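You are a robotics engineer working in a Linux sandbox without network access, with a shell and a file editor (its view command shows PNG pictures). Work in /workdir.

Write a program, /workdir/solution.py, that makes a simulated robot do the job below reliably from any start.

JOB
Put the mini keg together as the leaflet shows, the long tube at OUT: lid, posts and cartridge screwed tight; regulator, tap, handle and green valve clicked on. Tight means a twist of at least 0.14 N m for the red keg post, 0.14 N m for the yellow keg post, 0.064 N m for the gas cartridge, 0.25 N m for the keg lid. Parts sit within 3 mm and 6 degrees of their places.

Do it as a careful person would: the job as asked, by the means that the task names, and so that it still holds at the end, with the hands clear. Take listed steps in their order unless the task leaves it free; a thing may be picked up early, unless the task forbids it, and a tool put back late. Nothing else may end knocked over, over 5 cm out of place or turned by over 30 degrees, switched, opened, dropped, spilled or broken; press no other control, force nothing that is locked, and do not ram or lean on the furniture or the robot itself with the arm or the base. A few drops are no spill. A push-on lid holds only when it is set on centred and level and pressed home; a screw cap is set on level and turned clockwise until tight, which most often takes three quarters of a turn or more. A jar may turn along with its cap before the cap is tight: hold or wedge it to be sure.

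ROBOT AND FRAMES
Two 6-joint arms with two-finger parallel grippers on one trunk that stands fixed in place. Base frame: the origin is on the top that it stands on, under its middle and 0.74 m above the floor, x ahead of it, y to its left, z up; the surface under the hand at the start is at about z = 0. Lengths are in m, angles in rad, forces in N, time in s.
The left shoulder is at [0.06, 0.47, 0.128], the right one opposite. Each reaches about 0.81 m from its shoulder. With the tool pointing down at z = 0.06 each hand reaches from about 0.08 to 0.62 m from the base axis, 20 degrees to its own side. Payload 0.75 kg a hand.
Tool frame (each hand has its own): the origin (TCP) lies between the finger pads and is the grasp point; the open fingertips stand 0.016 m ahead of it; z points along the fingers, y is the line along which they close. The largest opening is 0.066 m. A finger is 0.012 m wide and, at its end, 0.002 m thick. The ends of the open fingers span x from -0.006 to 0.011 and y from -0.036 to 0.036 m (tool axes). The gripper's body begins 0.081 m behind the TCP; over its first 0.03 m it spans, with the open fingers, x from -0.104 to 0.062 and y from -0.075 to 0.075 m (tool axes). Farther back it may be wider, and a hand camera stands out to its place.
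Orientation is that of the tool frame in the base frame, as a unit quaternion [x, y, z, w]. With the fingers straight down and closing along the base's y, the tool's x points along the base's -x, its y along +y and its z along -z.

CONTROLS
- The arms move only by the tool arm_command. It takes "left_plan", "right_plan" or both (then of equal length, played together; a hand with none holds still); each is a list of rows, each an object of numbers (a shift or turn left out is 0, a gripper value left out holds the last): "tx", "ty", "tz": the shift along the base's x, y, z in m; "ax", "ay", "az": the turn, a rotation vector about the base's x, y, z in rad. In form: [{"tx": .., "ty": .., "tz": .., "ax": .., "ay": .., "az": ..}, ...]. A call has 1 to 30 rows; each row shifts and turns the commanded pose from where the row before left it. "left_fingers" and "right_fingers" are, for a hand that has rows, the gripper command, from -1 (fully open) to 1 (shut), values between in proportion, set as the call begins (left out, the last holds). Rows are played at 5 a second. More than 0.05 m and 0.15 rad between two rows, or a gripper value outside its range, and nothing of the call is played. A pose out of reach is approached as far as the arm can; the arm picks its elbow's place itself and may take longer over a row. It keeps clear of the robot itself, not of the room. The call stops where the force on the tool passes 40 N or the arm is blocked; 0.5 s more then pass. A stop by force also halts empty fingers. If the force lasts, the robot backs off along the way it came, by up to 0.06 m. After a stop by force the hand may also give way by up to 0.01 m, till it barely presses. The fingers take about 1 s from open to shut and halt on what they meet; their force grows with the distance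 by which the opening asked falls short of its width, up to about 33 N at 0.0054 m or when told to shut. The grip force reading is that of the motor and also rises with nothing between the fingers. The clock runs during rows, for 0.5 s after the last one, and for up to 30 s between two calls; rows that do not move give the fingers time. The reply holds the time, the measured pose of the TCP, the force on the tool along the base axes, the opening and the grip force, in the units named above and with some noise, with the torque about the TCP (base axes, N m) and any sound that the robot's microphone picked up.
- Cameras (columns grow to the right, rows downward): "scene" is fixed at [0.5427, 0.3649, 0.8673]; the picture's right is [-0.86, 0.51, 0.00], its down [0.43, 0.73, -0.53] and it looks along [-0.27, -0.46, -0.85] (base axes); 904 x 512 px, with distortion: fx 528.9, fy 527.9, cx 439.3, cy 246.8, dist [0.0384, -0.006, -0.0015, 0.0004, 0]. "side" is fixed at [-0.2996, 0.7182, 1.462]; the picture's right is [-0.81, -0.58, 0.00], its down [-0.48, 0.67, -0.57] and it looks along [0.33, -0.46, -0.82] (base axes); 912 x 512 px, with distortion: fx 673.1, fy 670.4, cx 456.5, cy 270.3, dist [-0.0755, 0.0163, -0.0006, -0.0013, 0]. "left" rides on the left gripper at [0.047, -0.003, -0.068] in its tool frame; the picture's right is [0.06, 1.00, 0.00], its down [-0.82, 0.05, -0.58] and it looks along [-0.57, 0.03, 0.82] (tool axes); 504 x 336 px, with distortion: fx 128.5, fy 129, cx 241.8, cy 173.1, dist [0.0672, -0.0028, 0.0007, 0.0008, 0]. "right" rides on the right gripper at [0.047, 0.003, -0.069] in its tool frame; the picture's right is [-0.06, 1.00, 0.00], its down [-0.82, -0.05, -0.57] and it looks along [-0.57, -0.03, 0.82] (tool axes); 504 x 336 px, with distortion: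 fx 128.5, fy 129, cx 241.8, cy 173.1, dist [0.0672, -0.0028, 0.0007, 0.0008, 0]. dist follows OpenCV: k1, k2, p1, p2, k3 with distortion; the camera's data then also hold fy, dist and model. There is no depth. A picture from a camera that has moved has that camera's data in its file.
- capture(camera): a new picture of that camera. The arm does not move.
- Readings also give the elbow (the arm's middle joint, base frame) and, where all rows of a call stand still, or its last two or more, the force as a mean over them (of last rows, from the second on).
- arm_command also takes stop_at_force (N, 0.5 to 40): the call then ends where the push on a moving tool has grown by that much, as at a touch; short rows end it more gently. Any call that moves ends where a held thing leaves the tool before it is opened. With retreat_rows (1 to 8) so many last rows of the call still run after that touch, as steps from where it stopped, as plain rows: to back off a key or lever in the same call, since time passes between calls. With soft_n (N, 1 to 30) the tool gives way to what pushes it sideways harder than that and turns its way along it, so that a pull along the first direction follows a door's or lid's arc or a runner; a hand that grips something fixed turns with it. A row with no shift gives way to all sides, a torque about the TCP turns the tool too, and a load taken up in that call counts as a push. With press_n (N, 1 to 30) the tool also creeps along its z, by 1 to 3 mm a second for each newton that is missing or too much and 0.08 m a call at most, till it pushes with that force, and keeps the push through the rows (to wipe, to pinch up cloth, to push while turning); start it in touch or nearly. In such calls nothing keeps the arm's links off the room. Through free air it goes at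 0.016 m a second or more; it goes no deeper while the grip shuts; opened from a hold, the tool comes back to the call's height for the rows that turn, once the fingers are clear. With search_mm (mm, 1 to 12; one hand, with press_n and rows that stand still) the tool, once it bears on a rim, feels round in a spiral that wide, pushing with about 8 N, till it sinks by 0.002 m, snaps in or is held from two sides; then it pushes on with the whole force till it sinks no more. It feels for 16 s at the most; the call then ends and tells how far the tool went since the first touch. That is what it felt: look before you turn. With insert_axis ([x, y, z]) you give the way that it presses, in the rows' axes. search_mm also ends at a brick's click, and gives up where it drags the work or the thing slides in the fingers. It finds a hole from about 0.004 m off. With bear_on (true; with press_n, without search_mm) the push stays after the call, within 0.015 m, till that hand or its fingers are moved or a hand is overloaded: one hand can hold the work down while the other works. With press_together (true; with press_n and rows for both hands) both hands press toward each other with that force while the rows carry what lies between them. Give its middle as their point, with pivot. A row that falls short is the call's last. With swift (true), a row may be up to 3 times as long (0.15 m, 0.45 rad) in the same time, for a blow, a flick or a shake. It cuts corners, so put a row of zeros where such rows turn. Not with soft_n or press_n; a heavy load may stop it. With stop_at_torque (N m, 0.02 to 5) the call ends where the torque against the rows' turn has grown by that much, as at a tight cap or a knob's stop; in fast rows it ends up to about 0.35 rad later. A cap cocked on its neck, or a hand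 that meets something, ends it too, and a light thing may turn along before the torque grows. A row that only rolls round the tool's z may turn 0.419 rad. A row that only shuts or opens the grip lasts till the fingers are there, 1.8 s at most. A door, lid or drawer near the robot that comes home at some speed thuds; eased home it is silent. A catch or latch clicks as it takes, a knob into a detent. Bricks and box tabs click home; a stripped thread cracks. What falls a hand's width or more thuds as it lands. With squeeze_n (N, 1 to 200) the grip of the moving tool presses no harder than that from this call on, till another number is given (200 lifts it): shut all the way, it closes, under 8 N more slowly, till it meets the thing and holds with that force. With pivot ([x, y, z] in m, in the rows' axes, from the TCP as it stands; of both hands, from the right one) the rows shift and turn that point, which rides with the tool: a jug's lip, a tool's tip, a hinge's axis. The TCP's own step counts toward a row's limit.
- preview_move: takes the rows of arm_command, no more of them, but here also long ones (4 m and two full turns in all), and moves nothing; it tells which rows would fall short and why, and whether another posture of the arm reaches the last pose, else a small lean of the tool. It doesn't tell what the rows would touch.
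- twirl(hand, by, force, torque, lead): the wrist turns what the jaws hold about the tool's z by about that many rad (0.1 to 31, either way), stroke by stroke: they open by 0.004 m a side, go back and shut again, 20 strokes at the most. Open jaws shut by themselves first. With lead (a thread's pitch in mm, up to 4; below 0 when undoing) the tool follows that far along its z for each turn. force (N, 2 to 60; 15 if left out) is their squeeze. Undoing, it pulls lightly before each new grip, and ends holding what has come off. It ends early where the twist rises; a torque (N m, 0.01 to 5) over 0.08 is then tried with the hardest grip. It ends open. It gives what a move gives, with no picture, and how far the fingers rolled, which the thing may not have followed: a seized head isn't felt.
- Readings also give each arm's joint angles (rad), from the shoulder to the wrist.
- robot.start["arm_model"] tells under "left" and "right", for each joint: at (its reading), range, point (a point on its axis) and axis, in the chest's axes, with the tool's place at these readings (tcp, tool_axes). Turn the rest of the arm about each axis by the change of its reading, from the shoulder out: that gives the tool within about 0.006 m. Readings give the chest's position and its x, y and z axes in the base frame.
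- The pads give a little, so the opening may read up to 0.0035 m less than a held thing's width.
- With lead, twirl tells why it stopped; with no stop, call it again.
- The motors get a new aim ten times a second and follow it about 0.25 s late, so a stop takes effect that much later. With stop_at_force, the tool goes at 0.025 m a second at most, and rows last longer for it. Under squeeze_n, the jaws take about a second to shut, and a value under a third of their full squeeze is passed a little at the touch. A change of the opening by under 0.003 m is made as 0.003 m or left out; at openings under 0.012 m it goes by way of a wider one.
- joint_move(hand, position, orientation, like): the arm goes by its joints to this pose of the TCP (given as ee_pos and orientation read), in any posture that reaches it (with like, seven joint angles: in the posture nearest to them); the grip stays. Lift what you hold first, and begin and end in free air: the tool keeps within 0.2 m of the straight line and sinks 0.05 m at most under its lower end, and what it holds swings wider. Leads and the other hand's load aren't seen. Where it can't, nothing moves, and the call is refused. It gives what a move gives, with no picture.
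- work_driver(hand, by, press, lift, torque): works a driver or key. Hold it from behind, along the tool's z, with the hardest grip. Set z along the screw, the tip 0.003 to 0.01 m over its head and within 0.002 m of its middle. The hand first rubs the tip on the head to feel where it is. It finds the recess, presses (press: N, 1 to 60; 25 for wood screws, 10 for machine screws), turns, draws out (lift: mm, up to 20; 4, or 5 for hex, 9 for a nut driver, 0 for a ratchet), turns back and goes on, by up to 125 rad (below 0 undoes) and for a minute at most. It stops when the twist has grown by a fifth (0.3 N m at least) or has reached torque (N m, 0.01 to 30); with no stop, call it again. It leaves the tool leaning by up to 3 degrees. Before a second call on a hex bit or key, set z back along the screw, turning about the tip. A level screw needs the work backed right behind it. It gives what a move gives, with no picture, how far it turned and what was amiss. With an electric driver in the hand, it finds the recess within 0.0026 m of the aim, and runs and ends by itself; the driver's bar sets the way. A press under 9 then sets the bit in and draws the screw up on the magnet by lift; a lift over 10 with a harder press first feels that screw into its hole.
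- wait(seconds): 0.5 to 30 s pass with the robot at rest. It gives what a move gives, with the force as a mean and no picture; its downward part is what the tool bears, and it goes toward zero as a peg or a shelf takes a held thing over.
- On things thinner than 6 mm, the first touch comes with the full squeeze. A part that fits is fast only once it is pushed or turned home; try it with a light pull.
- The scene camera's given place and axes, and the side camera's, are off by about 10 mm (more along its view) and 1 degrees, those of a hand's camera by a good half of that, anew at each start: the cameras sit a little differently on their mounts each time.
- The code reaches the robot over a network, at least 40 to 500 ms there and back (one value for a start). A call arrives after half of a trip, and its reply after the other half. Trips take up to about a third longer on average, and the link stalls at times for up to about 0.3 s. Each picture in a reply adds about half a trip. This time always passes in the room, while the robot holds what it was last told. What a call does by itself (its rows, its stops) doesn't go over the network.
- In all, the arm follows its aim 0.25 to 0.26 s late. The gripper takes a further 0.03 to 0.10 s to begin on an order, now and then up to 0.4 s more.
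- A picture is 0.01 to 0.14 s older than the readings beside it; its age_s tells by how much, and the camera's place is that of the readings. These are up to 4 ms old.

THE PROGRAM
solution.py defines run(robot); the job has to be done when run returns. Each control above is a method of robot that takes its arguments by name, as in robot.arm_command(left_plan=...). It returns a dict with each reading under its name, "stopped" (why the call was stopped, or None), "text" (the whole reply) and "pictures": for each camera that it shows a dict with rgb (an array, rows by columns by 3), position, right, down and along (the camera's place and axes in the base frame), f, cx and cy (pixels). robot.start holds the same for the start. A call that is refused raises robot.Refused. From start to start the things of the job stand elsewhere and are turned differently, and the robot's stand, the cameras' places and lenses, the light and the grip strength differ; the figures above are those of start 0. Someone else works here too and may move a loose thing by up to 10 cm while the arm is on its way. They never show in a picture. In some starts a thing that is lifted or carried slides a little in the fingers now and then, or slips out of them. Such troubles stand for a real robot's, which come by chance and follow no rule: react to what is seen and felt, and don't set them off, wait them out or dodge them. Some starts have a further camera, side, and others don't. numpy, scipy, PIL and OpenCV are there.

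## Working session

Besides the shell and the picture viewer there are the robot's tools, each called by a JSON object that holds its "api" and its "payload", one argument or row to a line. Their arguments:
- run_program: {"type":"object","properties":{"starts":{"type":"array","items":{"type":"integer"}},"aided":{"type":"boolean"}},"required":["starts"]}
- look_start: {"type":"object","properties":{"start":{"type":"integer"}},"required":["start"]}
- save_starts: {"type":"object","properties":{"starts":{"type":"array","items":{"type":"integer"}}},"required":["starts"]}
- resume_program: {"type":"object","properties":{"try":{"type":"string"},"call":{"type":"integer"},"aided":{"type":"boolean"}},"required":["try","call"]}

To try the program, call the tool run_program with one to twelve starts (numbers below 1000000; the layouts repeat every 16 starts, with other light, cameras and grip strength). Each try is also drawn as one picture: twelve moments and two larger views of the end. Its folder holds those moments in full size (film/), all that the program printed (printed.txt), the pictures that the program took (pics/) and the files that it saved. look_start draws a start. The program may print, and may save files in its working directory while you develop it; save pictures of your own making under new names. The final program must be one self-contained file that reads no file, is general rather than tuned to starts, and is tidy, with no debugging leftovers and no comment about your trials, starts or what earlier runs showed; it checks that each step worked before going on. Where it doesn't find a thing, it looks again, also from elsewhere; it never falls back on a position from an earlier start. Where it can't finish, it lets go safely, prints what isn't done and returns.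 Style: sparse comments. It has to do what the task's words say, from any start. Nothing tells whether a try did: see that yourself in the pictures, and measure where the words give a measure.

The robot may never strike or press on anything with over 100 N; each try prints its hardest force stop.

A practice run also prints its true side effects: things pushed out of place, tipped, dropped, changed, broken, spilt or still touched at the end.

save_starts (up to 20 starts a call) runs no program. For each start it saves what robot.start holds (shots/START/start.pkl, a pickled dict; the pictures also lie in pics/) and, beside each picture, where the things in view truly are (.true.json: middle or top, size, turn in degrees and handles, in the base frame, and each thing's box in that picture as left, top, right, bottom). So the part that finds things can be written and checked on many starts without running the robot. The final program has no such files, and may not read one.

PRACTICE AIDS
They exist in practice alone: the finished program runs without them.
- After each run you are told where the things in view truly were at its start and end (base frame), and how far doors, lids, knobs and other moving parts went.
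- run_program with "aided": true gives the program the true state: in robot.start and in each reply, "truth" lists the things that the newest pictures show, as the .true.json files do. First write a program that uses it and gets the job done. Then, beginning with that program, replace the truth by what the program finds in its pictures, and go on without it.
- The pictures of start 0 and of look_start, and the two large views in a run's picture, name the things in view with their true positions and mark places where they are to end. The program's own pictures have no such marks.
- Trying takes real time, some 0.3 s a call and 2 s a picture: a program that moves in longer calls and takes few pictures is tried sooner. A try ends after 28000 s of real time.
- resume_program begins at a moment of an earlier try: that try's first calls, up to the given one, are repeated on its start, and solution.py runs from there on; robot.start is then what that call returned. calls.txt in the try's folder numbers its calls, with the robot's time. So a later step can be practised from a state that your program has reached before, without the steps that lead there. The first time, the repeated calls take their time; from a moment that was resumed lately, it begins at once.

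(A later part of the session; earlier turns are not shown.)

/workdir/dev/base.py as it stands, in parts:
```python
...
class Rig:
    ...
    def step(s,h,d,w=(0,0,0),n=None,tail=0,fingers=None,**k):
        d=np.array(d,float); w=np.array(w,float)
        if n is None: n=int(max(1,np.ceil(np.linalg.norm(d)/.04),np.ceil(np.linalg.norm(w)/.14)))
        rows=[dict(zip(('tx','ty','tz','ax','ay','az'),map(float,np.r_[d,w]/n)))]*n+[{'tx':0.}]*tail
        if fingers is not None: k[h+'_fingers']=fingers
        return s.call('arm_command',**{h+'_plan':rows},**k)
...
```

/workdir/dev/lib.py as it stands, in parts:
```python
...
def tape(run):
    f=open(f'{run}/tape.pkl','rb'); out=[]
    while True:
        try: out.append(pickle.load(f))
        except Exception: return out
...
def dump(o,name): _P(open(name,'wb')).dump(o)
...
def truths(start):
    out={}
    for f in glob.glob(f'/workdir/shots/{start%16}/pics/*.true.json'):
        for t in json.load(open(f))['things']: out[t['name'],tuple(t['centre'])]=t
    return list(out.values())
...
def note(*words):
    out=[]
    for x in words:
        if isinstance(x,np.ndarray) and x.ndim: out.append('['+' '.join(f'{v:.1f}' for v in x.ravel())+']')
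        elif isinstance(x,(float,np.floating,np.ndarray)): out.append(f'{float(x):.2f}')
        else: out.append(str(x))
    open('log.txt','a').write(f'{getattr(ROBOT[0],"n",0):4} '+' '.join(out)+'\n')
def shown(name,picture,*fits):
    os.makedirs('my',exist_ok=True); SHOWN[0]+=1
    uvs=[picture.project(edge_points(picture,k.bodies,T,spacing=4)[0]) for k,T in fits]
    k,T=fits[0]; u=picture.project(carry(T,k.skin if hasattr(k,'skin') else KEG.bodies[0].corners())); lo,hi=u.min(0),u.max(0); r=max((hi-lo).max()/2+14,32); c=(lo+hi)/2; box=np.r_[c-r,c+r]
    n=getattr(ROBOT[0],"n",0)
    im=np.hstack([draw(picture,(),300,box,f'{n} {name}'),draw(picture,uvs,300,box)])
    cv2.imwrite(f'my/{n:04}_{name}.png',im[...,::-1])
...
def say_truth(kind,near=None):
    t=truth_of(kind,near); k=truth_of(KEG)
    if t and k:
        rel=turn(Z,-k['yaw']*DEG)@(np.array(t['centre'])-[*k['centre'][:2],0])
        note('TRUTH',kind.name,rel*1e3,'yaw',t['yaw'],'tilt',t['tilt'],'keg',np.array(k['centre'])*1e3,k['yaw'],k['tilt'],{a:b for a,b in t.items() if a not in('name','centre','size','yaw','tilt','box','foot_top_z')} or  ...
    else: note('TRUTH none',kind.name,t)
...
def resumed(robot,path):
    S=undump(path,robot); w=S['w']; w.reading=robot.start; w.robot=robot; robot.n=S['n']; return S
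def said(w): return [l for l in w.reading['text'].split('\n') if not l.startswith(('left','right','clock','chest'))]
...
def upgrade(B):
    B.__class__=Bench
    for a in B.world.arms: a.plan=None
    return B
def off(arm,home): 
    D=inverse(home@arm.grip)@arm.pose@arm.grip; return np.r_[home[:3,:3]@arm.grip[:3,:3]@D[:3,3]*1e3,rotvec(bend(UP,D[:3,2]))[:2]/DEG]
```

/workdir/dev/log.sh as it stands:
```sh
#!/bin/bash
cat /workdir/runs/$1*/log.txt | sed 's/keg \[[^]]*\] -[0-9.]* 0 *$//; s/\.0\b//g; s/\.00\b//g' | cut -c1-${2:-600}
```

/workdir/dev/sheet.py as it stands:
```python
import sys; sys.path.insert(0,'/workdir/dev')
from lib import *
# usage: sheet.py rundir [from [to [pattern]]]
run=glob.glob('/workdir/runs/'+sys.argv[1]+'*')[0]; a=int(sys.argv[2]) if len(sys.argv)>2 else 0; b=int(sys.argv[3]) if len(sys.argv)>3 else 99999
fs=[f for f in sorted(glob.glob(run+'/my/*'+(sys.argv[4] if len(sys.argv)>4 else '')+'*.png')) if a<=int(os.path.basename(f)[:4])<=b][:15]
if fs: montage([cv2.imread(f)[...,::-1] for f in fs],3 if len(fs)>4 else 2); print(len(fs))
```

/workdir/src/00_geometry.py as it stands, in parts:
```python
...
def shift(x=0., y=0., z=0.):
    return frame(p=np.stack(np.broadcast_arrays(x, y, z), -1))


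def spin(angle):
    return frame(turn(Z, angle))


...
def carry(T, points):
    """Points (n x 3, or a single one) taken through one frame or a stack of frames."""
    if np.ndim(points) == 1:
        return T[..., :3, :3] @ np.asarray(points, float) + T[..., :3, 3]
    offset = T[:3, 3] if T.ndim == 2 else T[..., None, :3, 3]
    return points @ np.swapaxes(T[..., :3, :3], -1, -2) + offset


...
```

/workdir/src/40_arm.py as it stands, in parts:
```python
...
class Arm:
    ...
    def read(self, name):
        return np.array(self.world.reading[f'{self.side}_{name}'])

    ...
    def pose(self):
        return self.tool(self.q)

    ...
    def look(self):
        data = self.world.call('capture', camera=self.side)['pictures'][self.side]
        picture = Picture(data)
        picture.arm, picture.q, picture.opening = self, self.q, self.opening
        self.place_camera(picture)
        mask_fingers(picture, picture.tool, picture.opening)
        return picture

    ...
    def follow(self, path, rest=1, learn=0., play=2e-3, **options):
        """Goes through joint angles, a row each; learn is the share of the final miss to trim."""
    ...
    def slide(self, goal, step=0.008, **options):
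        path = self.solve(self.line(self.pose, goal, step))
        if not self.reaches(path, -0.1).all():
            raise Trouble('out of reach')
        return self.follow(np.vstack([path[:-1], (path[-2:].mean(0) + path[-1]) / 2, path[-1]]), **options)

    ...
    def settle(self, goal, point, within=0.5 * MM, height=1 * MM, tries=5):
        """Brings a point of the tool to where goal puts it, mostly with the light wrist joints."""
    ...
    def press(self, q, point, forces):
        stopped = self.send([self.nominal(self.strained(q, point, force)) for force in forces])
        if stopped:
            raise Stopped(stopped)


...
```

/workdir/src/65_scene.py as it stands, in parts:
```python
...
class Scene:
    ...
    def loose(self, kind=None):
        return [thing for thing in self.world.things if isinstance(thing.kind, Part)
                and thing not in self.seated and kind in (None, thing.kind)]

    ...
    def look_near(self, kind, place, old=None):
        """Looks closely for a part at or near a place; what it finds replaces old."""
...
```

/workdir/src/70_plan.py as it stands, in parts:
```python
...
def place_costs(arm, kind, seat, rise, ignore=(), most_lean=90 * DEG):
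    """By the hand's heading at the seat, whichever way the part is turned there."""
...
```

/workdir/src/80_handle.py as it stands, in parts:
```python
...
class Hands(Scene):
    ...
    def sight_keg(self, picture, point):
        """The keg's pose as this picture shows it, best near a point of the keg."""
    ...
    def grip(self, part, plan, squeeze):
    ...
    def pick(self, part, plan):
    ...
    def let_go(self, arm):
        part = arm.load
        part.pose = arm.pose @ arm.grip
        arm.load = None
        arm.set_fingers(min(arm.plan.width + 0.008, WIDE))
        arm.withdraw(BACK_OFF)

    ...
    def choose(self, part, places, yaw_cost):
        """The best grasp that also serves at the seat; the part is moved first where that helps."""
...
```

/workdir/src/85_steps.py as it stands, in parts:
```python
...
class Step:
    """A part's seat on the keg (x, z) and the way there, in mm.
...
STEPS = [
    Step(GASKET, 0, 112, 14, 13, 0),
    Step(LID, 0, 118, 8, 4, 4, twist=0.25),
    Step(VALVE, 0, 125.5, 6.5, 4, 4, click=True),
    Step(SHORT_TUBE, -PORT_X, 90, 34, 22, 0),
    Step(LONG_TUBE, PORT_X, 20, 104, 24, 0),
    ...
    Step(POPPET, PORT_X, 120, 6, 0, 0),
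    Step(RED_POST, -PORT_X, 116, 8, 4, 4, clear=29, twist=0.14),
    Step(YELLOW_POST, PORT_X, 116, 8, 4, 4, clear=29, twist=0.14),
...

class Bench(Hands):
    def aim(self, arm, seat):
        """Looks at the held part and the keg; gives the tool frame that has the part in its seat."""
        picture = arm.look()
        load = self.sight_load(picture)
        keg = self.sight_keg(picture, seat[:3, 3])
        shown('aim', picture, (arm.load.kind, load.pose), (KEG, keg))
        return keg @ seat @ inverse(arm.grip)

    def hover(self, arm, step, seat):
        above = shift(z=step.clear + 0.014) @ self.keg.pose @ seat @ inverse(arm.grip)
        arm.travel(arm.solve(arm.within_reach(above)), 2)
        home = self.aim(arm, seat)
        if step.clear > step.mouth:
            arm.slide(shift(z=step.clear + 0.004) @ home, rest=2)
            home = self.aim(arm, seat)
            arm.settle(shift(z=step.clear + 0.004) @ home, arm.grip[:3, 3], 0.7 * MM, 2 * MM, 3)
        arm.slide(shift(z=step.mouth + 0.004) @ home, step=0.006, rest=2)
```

```bash
cd /workdir && python - <<'E'
p='src/85_steps.py'; s=open(p).read()
a=s.index('    Step(RED_POST'); b=s.index('\n\n\nclass Bench')
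s=s[:a]+'''    Step(RED_POST, -PORT_X, 112.7, 11.3, 4.5, 4.5, clear=32, twist=0.14),
    Step(YELLOW_POST, PORT_X, 112.7, 11.3, 4.5, 4.5, clear=32, twist=0.14),
    Step(REGULATOR, -PORT_X, 128, 17.5, 4, 4, click=True),
    Step(TAP, PORT_X, 128, 17.5, 4, 4, click=True),
    Step(CARTRIDGE, -PORT_X, 160, 8, 4, 4, twist=0.064),
    Step(HANDLE, PORT_X, 159, 10, 4, 4, click=True)]'''+s[b:]
open(p,'w').write(s)
E
cat > solution.py <<'E'
import sys; sys.path.insert(0,'/workdir/dev')
from lib import *
@guarded
def run(robot):
    S=resumed(robot,glob.glob('/workdir/runs/033*/state10.pkl')[0]); w=S['w']; keg=S['keg']; B=upgrade(S['B'])
    def save(n,**k): dump(dict(w=w,keg=keg,B=B,n=robot.n,**k),f'state{n}.pkl'); note('SAVED',n)
    def attempt(step,downs,forces=()):
        kind=step.kind; p=B.loose(kind)[0]; p=B.look_near(kind,p.middle,p); seat=step.seat
        places={a:place_costs(a,kind,keg.pose@seat@shift(z=step.lift),step.clear-step.lift+.012,[p]) for a in w.arms}
        plan=B.choose(p,places,np.where(HEADINGS==0,0,0 if kind.round else 6.)); arm=plan.arm; seat=seat@spin(plan.yaw)
        B.pick(p,plan); B.hover(arm,step,seat); home=B.aim(arm,seat); foot=arm.grip[:3,3]
        note('hover',arm.settle(shift(z=step.mouth+.003)@home,foot,.3*MM,1.5*MM)*1e3); arm.look(); say_truth(kind,carry(keg.pose,seat[:3,3]))
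        for d in downs:
            arm.slide(shift(z=step.mouth-d*MM)@home,step=.003,rest=2); snd=[x for x in said(w) if 'heard' in x]; arm.look(); note('down',d,off(arm,home),arm.read('wrist_force'),snd); say_truth(kind,carry(keg.pose,seat[:3,3]))
        q=arm.q; snapped=False
        for f in forces:
            arm.press(q,foot,[f]*3); snd=[x for x in said(w) if 'heard' in x]; arm.look(); note('press',f,off(arm,home),arm.read('wrist_force'),snd); say_truth(kind,carry(keg.pose,seat[:3,3]))
            if snd: snapped=True; break
        if forces: arm.follow([arm.q])
        B.aim(arm,seat)
        B.let_go(arm); p.seat=seat@shift(z=0 if snapped else step.rest); p.pose=keg.pose@p.seat; B.seated.append(p)
        pic=arm.look(); shown('set',pic,(kind,p.pose)); say_truth(kind,carry(keg.pose,seat[:3,3]))
    for p in B.seated[-2:]: p.seat=shift(p.seat[0,3],0,.1127)
    B.sight_keg(w.arms[0].look(),KEG.middle)
    attempt(STEPS[9],(8,16),(5,10,15,20,25,30)); save(11)
    attempt(STEPS[10],(8,16),(5,10,15,20,25,30)); save(12)
    attempt(STEPS[11],(4,8),(4,)); save(13)
E
```

```text
(no output)
```

{"api": "resume_program", "payload": {
  "try": "033_start16",
  "call": 809,
  "aided": true
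}}

```text
start 16: the program ran to its end; ended at 1342 s after 151 calls; force stops 0; side effects: none; picture: runs/034_start16/film.png
truly, at the start (base frame, m): mini keg middle [0.326, -0.062, 0.063], turned -90.0 degrees; short dip tube middle [0.519, 0.19, 0.018], turned -118.0 degrees; long dip tube middle [0.419, 0.212, 0.057], turned -100.0 degrees; poppet valve middle [0.361, 0.274, 0.013], turned -21.0 degrees; poppet valve middle [0.138, 0.19, 0.013], turned 131.0 degrees; lid gasket middle [0.328, -0.399, 0.003], turned 13.0 degrees; keg lid middle [0.258, -0.274, 0.007], turned 99.0 degrees; relief valve middle [0.459, -0.069, 0.009], turned 28.0 degrees; red keg post middle [0.312, 0.104, 0.013], turned -96.0 degrees; yellow keg post middle [0.283, -0.195, 0.013], turned 162.0 degrees; gas regulator middle [0.173, 0.004, 0.014], turned 138.0 degrees; tap coupler middle [0.175, -0.092, 0.01], turned -13.0 degrees; tap handle middle [0.356, -0.291, 0.011], turned -148.0 degrees; gas cartridge middle [0.253, 0.101, 0.036], turned -80.0 degrees; cartridge block middle [0.253, 0.101, 0.015], turned -80.0 degrees; tube block middle [0.41, 0.159, 0.011], turned -100.0 degrees
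truly, at the end (base frame, m): mini keg middle [0.355, -0.062, 0.063], turned -77.0 degrees; lid gasket middle [0.355, -0.063, 0.115], turned -98.0 degrees; keg lid middle [0.355, -0.062, 0.125], turned -162.0 degrees; relief valve middle [0.355, -0.062, 0.136], turned -33.0 degrees; red keg post middle [0.342, -0.006, 0.129], turned 130.0 degrees; yellow keg post middle [0.367, -0.119, 0.129], turned -103.0 degrees; gas regulator middle [0.338, -0.007, 0.152], turned -78.0 degrees; tap coupler middle [0.35, -0.122, 0.149], turned -80.0 degrees; tap handle middle [0.356, -0.291, 0.011], turned -148.0 degrees; gas cartridge middle [0.342, -0.006, 0.194], turned -70.0 degrees; cartridge block middle [0.253, 0.101, 0.015], turned -80.0 degrees; tube block middle [0.41, 0.159, 0.011], turned -100.0 degrees; keg leaflet middle [0.587, -0.06, 0.133], turned -90.0 degrees; valve block middle [0.428, -0.2, 0.008], turned -90.0 degrees
```

```bash
cd /workdir; dev/log.sh 034 200;  python dev/sheet.py 034 0 9999 '[ml]'
```

```text
 810 keg 0.53 [-1.4 -1.1 0.1 3.4 -5.6 -17.9]
 817 look regulator [172.2 4.1 16.9] 0.52 [171 3.6 15.8] -0.13
 817 ==== regulator right cost 9.55 lean -75 depth 8 at [0 0 11] yaw 240
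 817 relay 3.07 0.96 right 97.50 [424.3 -362.6 17.1]
 819 pick fit 0.52 [-1.2 0.3 -1.8 -22.3 -49.5 14]
 821 pick fit 0.50 [0.9 -0.2 1.1 13.8 52.3 -13.5]
 823 pick fit 0.47 [0 0.1 0.1 10.1 -2 -7]
 827 close [0.6 0.9 0.9 2.5 1.2 0]
 828 shut 33.80 34.50 33.10
 830 load 0.40 [0.4 0.1 -0.3 0.7 13.8 4.3] slid 0.44 [-1.7 0 2.2 0.5 29.6 -1.6] 33.80
 833 load 0.45 [-0.5 0.1 0.6 0.7 -11.5 0.9] slid 0.52 [-1 0.1 1.2 1.9 40 6.3] 33.80
 836 ==== regulator right cost 2.13 lean -45 depth 11 at [-0 -4.8 27] yaw 0
 839 pick fit 0.48 [-0.4 0.9 0.8 -2.9 -23.8 -15.7]
 841 pick fit 0.42 [0.3 -0.2 0.2 4.5 -0.8 -1.1]
 843 pick fit 0.36 [0.1 -0 0.2 8.4 8.2 -5.5]
 847 close [0 -1.1 0.5 -2.8 1.6 2.7]
 848 shut 33.80 34.50 32.90
 850 load 0.57 [0.2 0.1 0 -10.5 -10.3 14.2] slid 0.59 [0.2 0.1 -0.1 -7.6 -21.4 16.8] 33.80
 853 load 0.58 [0.3 -0 -0.3 -3.9 -5.4 23.4] slid 0.57 [0.4 -0.1 -0.3 -3.7 -7 23.3] 33.80
 853 keg 0.56 [-1 -2 -0.6 9.7 0.2 0.3]
 855 load 0.59 [0.3 -0 -0.3 -2.3 -4.1 18.4] slid 0.59 [0.4 -0.1 -0.4 -1.8 -5.7 18.2] 33.80
 855 keg 0.61 [-0.5 0.6 1.8 7.6 -3.5 5.3]
 859 hover [-0.1 -0.2 0.5 -13.5 -2.7 6.3]
 860 TRUTH regulator [-58.4 -4 171] yaw -78 tilt 1 
 862 down 8 [0 -1.2 11.2 0.3 0] [1.5 0.7 2.2] []
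 862 TRUTH regulator [-57.4 -4.2 162] yaw -78 tilt 1 
 864 down 16 [0 -1.1 1.9 0.2 -0.2] [1.6 0.6 2.3] []
 864 TRUTH regulator [-57.4 -4.2 153] yaw -78 tilt 1 
 866 press 5 [-0.2 -0.7 1.6 0.1 0] [3.6 3.8 10.7] []
 866 TRUTH regulator [-57.6 -5.2 152] yaw -78 tilt 1 
 868 press 10 [-0.2 -0.8 1.5 0.1 0] [3.1 2.7 13.9] []
 868 TRUTH regulator [-57.4 -4.2 152] yaw -78 tilt 1 
 870 press 15 [-0.1 -0.6 0.7 0.2 0.1] [5.8 5.3 19] ['heard: snap']
 870 TRUTH regulator [-57.2 -3.2 151] yaw -78 tilt 1 
 872 load 0.62 [0.4 -0 -0.4 -3 1.1 18.2] slid 0.62 [0.5 0 -0.5 -2.8 2.3 18.6] 33.80
 872 keg 0.60 [-0.1 -1 1.7 -4.7 -7.9 -4.7]
 875 TRUTH regulator [-57.2 -3.2 152] yaw -78 tilt 0 
 875 SAVED 11
 881 look tap [155.4 -100.5 14.7] 0.44 [155.7 -99.8 15.5] -0.14
 881 ==== tap right cost 2.10 lean -45 depth 8 at [-0 0 11] yaw 0
 883 pick fit 0.55 [-0.5 0.6 -1.2 -39.9 -27 -11.9]
 885 pick fit 0.44 [-0 -0.4 0.7 3.4 11.2 -6.6]
 887 pick fit 0.39 [0.1 -0.5 0.2 -0.6 -2.1 -1.3]
 891 close [0.4 -0.2 -0.5 1.6 1.4 -1.9]
 892 shut 27 30 32.80
 894 load 0.40 [-0.4 0.1 -0.8 -1.5 -15.4 -2.1] slid 0.49 [1.7 0.1 -1.1 18.1 147.6 17.8] 27
 897 load 0.46 [-0.1 0.1 -1 -8.5 -4.8 22.3] slid 0.46 [-0.1 0.1 -1.2 23.7 -2.5 -12] 27
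 897 keg 0.52 [-0.1 0.6 1.2 -5.2 -2.5 9.5]
 899 load 0.46 [-0.2 0.1 -0.8 -8.5 3.6 23.9] slid 0.48 [2.1 -0.1 4.2 -6.2 255.5 11.4] 27
 899 keg 0.50 [-0.8 1.5 0.5 -9.2 -3.7 -0.1]
 904 hover [0.2 0.2 1.2 -0.1 -1.9 -2.1]
 905 TRUTH tap [56.6 -17.2 166] yaw -80 tilt 3 
 907 down 8 [-0.3 -0.8 11 -0 -0.2] [1 0 1.3] []
 907 TRUTH tap [56.6 -17.2 158] yaw -80 tilt 3 
 909 down 16 [-0.7 -0.8 2.9 0 -0.3] [1.4 -0.2 2.6] []
 909 TRUTH tap [56.6 -17.2 150] yaw -80 tilt 3 
 911 press 5 [-0.8 -0.8 2.5 -0 -0.3] [0.9 0.5 7.3] []
 911 TRUTH tap [56.6 -17.2 149] yaw -80 tilt 3 
 913 press 10 [-0.6 -0.8 1.6 -0.2 -0.3] [-0.1 0.3 12.8] []
 913 TRUTH tap [57.6 -17.4 149] yaw -80 tilt 3 
 915 press 15 [-0.8 -0.7 0.8 -0.2 -0.3] [3.8 3.8 17.3] ['heard: snap']
 915 TRUTH tap [57.6 -17.4 148] yaw -80 tilt 2 
 917 load 0.30 [-0.5 0.1 0.1 -12 -13.8 0.3] slid 0.41 [-0 0.1 -1.7 19.1 13.8 -8.8] 26.90
 917 keg 0.51 [-1.1 1.6 1 -13 -7.6 -1.9]
 920 TRUTH tap [57.6 -17.4 149] yaw -80 tilt 0 
 920 SAVED 12
 927 look cartridge [253.4 97.3 34.5] 0.72 [251.9 97.3 37.8] 1
 927 ==== cartridge left cost 0.38 lean 22.50 depth 8 at [0 0 50] yaw 90
 929 pick fit 0.84 [2.5 -2.6 0 -0 0 -0]
 932 pick fit 0.80 [-1.7 1.4 -1.1 -0 -0.1 0]
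 934 pick fit 0.77 [0.1 -0.2 0.1 -0 -0.2 0.2]
 938 close [0 0.2 0.5 -4.1 -0.9 4.4]
 939 shut 16.40 17.80 33
 941 load 0.54 [-0 0 -0.7 -1.5 18.1 0.7] slid 0.60 [-0.8 0 0.2 -1.8 62.4 0.9] 16.40
 943 load 0.50 [-0.1 -0.1 -0.5 -1.5 13.3 0.7] slid 0.54 [-0.2 -0.1 -0.4 -0.2 36.8 0.1] 16.40
 943 keg 0.52 [-0.2 0.1 1.1 2.7 -6.9 -5.8]
 945 load 0.53 [-0.2 -0.1 -0.5 2.9 11.3 -1.2] slid 0.55 [-0.3 -0.2 -0.3 4.5 23 -2] 16.40
 945 keg 0.51 [-1.2 -0.5 1 2.5 -7.3 -1.2]
 948 hover [-0.2 -0 -1.2 4.6 -2.1 4.5]
 949 TRUTH cartridge [-59.4 0.4 203] yaw -69 tilt 1 
 951 down 4 [-0.2 -0.3 3.5 0 -0] [3.1 -6.8 0.8] []
 951 TRUTH cartridge [-58.5 0.2 195] yaw -69 tilt 2 
 953 down 8 [0.1 -1 2.4 -0.3 0] [4.3 -6.8 -2.8] []
 953 TRUTH cartridge [-58.7 -0.8 194] yaw -69 tilt 1 
 955 press 4 [0.2 -0.8 2.5 -0.3 0] [1.8 -1.5 10.3] []
 955 TRUTH cartridge [-58.7 -0.8 194] yaw -70 tilt 1 
 957 load 0.49 [-0.5 -0.1 -0.2 4.6 4.7 -1.9] slid 0.52 [-1 -0.1 0.8 3.2 63.4 -1.6] 16.40
 957 keg 0.52 [-1.2 -0.1 0.9 3.9 -6.5 2.3]
 960 TRUTH cartridge [-57.5 -0.1 194] yaw -70 tilt 0 
 960 SAVED 13
15
```

```bash
cd /workdir && python - <<'E'
import sys; sys.path.insert(0,'dev')
from lib import *
T=tape('runs/034_start16')
for n,k,r in T:
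    if 'snap' in r.get('text',''): print([ (a,b) for a,b in r.items() if a not in('pictures','truth','text') and not a.startswith(('left','right'))]); break
seen=set()
for run in glob.glob('runs/0[23]*'):
    if not os.path.exists(run+'/tape.pkl') or '027' in run: continue
    for n,k,r in tape(run):
        for l in r.get('text','').split('\n'):
            if 'heard' in l: seen.add(l)
print(seen)
for t in truths(0): print(t['name'],t['size'])
E
grep -h -i 'M\b\|Mz' runs/026*/log.txt | tail -30 | cut -c1-160
```

```text
[('stopped', None), ('clock', 1219.8), ('chest position', [-0.0002, 0.0, 0.1282]), ('chest axes', [[1.0, 0.0, 0.0002], [0.0, 1.0, 0.0], [-0.0002, 0.0, 1.0]]), ('heard', 'snap'), ('stops so far', '1, the hardest at 40 N')]
{'heard: snap'}
mini keg [0.176, 0.176, 0.126]
short dip tube [0.014, 0.014, 0.036]
long dip tube [0.014, 0.014, 0.106]
poppet valve [0.01, 0.01, 0.025]
poppet valve [0.01, 0.01, 0.025]
lid gasket [0.054, 0.054, 0.006]
keg lid [0.054, 0.054, 0.014]
relief valve [0.018, 0.018, 0.022]
red keg post [0.026, 0.026, 0.033]
yellow keg post [0.026, 0.026, 0.033]
gas regulator [0.03, 0.037, 0.047]
tap coupler [0.03, 0.065, 0.041]
tap handle [0.024, 0.024, 0.05]
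gas cartridge [0.018, 0.018, 0.064]
cartridge block [0.05, 0.05, 0.03]
valve block [0.044, 0.044, 0.016]
 178 1 q6 -0.36 F [-4.7 -9.9 13.3] Mz 0.10 z 126.00 -77.00 0 o 52.80 []
 180 2 q6 -0.31 F [-5.6 -10.9 14.4] Mz 0.08 z 126.00 -81.00 0 o 52.80 []
 182 3 q6 -0.24 F [-5.5 -9.6 11.7] Mz 0.10 z 126.00 -84.00 0 o 52.80 []
 184 4 q6 -0.18 F [-5.4 -9.2 11.7] Mz 0.08 z 126.00 -88.00 0 o 52.80 []
 186 5 q6 -0.12 F [-4.8 -9.9 12.5] Mz 0.04 z 126.00 -91.00 0 o 52.80 []
 188 6 q6 -0.05 F [-5.3 -10.1 11.9] Mz 0.02 z 126.00 -95.00 0 o 52.80 []
 190 7 q6 -0.00 F [-4.8 -8.7 11.5] Mz 0.05 z 126.00 -98.00 0 o 52.80 []
 192 8 q6 0.05 F [-4.3 -9.8 11.9] Mz 0.12 z 126.00 -101.00 0 o 52.80 []
 194 9 q6 0.08 F [-4.2 -9.2 11.6] Mz 0.36 z 126.00 -103.00 0 o 52.80 []
 196 10 q6 0.16 F [-5.3 -11.0 11.5] Mz 0.22 z 126.00 -108.00 0 o 52.80 []
 198 11 q6 0.22 F [-4.2 -10.4 11.6] Mz 0.16 z 126.00 -112.00 0 o 52.80 []
 200 12 q6 0.27 F [-4.7 -8.2 12.9] Mz 0.12 z 126.00 -115.00 0 o 52.80 []
 202 13 q6 0.34 F [-5.2 -10.9 11.4] Mz 0.08 z 126.00 -119.00 0 o 52.80 []
 204 14 q6 0.40 F [-4.6 -9.8 11.1] Mz 0.05 z 126.00 -123.00 0 o 52.70 []
 206 15 q6 0.45 F [-4.7 -9.8 9.6] Mz 0.10 z 126.00 -126.00 0 o 52.80 []
 208 16 q6 0.50 F [-3.7 -9.8 10.3] Mz 0.14 z 125.00 -129.00 0 o 52.80 []
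 210 17 q6 0.55 F [-4.4 -8.9 10.6] Mz 0.20 z 125.00 -132.00 0 o 52.80 []
 212 18 q6 0.60 F [-4.1 -10.7 10.6] Mz 0.26 z 125.00 -135.00 0 o 52.90 []
 214 19 q6 0.66 F [-5.4 -10.4 9.7] Mz 0.18 z 125.00 -139.00 0 o 52.90 []
 216 20 q6 0.73 F [-4.7 -11.1 9.2] Mz 0.13 z 125.00 -143.00 0 o 52.80 []
 218 21 q6 0.78 F [-4.4 -10.2 8.6] Mz 0.09 z 125.00 -146.00 0 o 52.80 []
 220 22 q6 0.84 F [-5.9 -10.2 9.4] Mz 0.11 z 125.00 -150.00 0 o 52.80 []
 222 23 q6 0.89 F [-5.5 -12.3 9.0] Mz 0.13 z 125.00 -153.00 0 o 52.70 []
 224 24 q6 0.93 F [-5.7 -12.0 9.0] Mz 0.31 z 125.00 -156.00 0 o 52.80 []
 226 25 q6 0.99 F [-6.2 -12.7 10.3] Mz 0.27 z 125.00 -160.00 0 o 52.80 []
 228 26 q6 1.04 F [-6.4 -13.2 8.0] Mz 0.26 z 125.00 -163.00 0 o 52.90 []
 230 27 q6 1.10 F [-6.5 -12.6 8.0] Mz 0.26 z 125.00 -167.00 0 o 52.90 []
 232 28 q6 1.16 F [-5.7 -11.3 9.8] Mz 0.21 z 125.00 -170.00 0 o 52.90 []
 234 29 q6 1.22 F [-7.3 -13.8 9.8] Mz 0.15 z 125.00 -174.00 0 o 52.90 []
```

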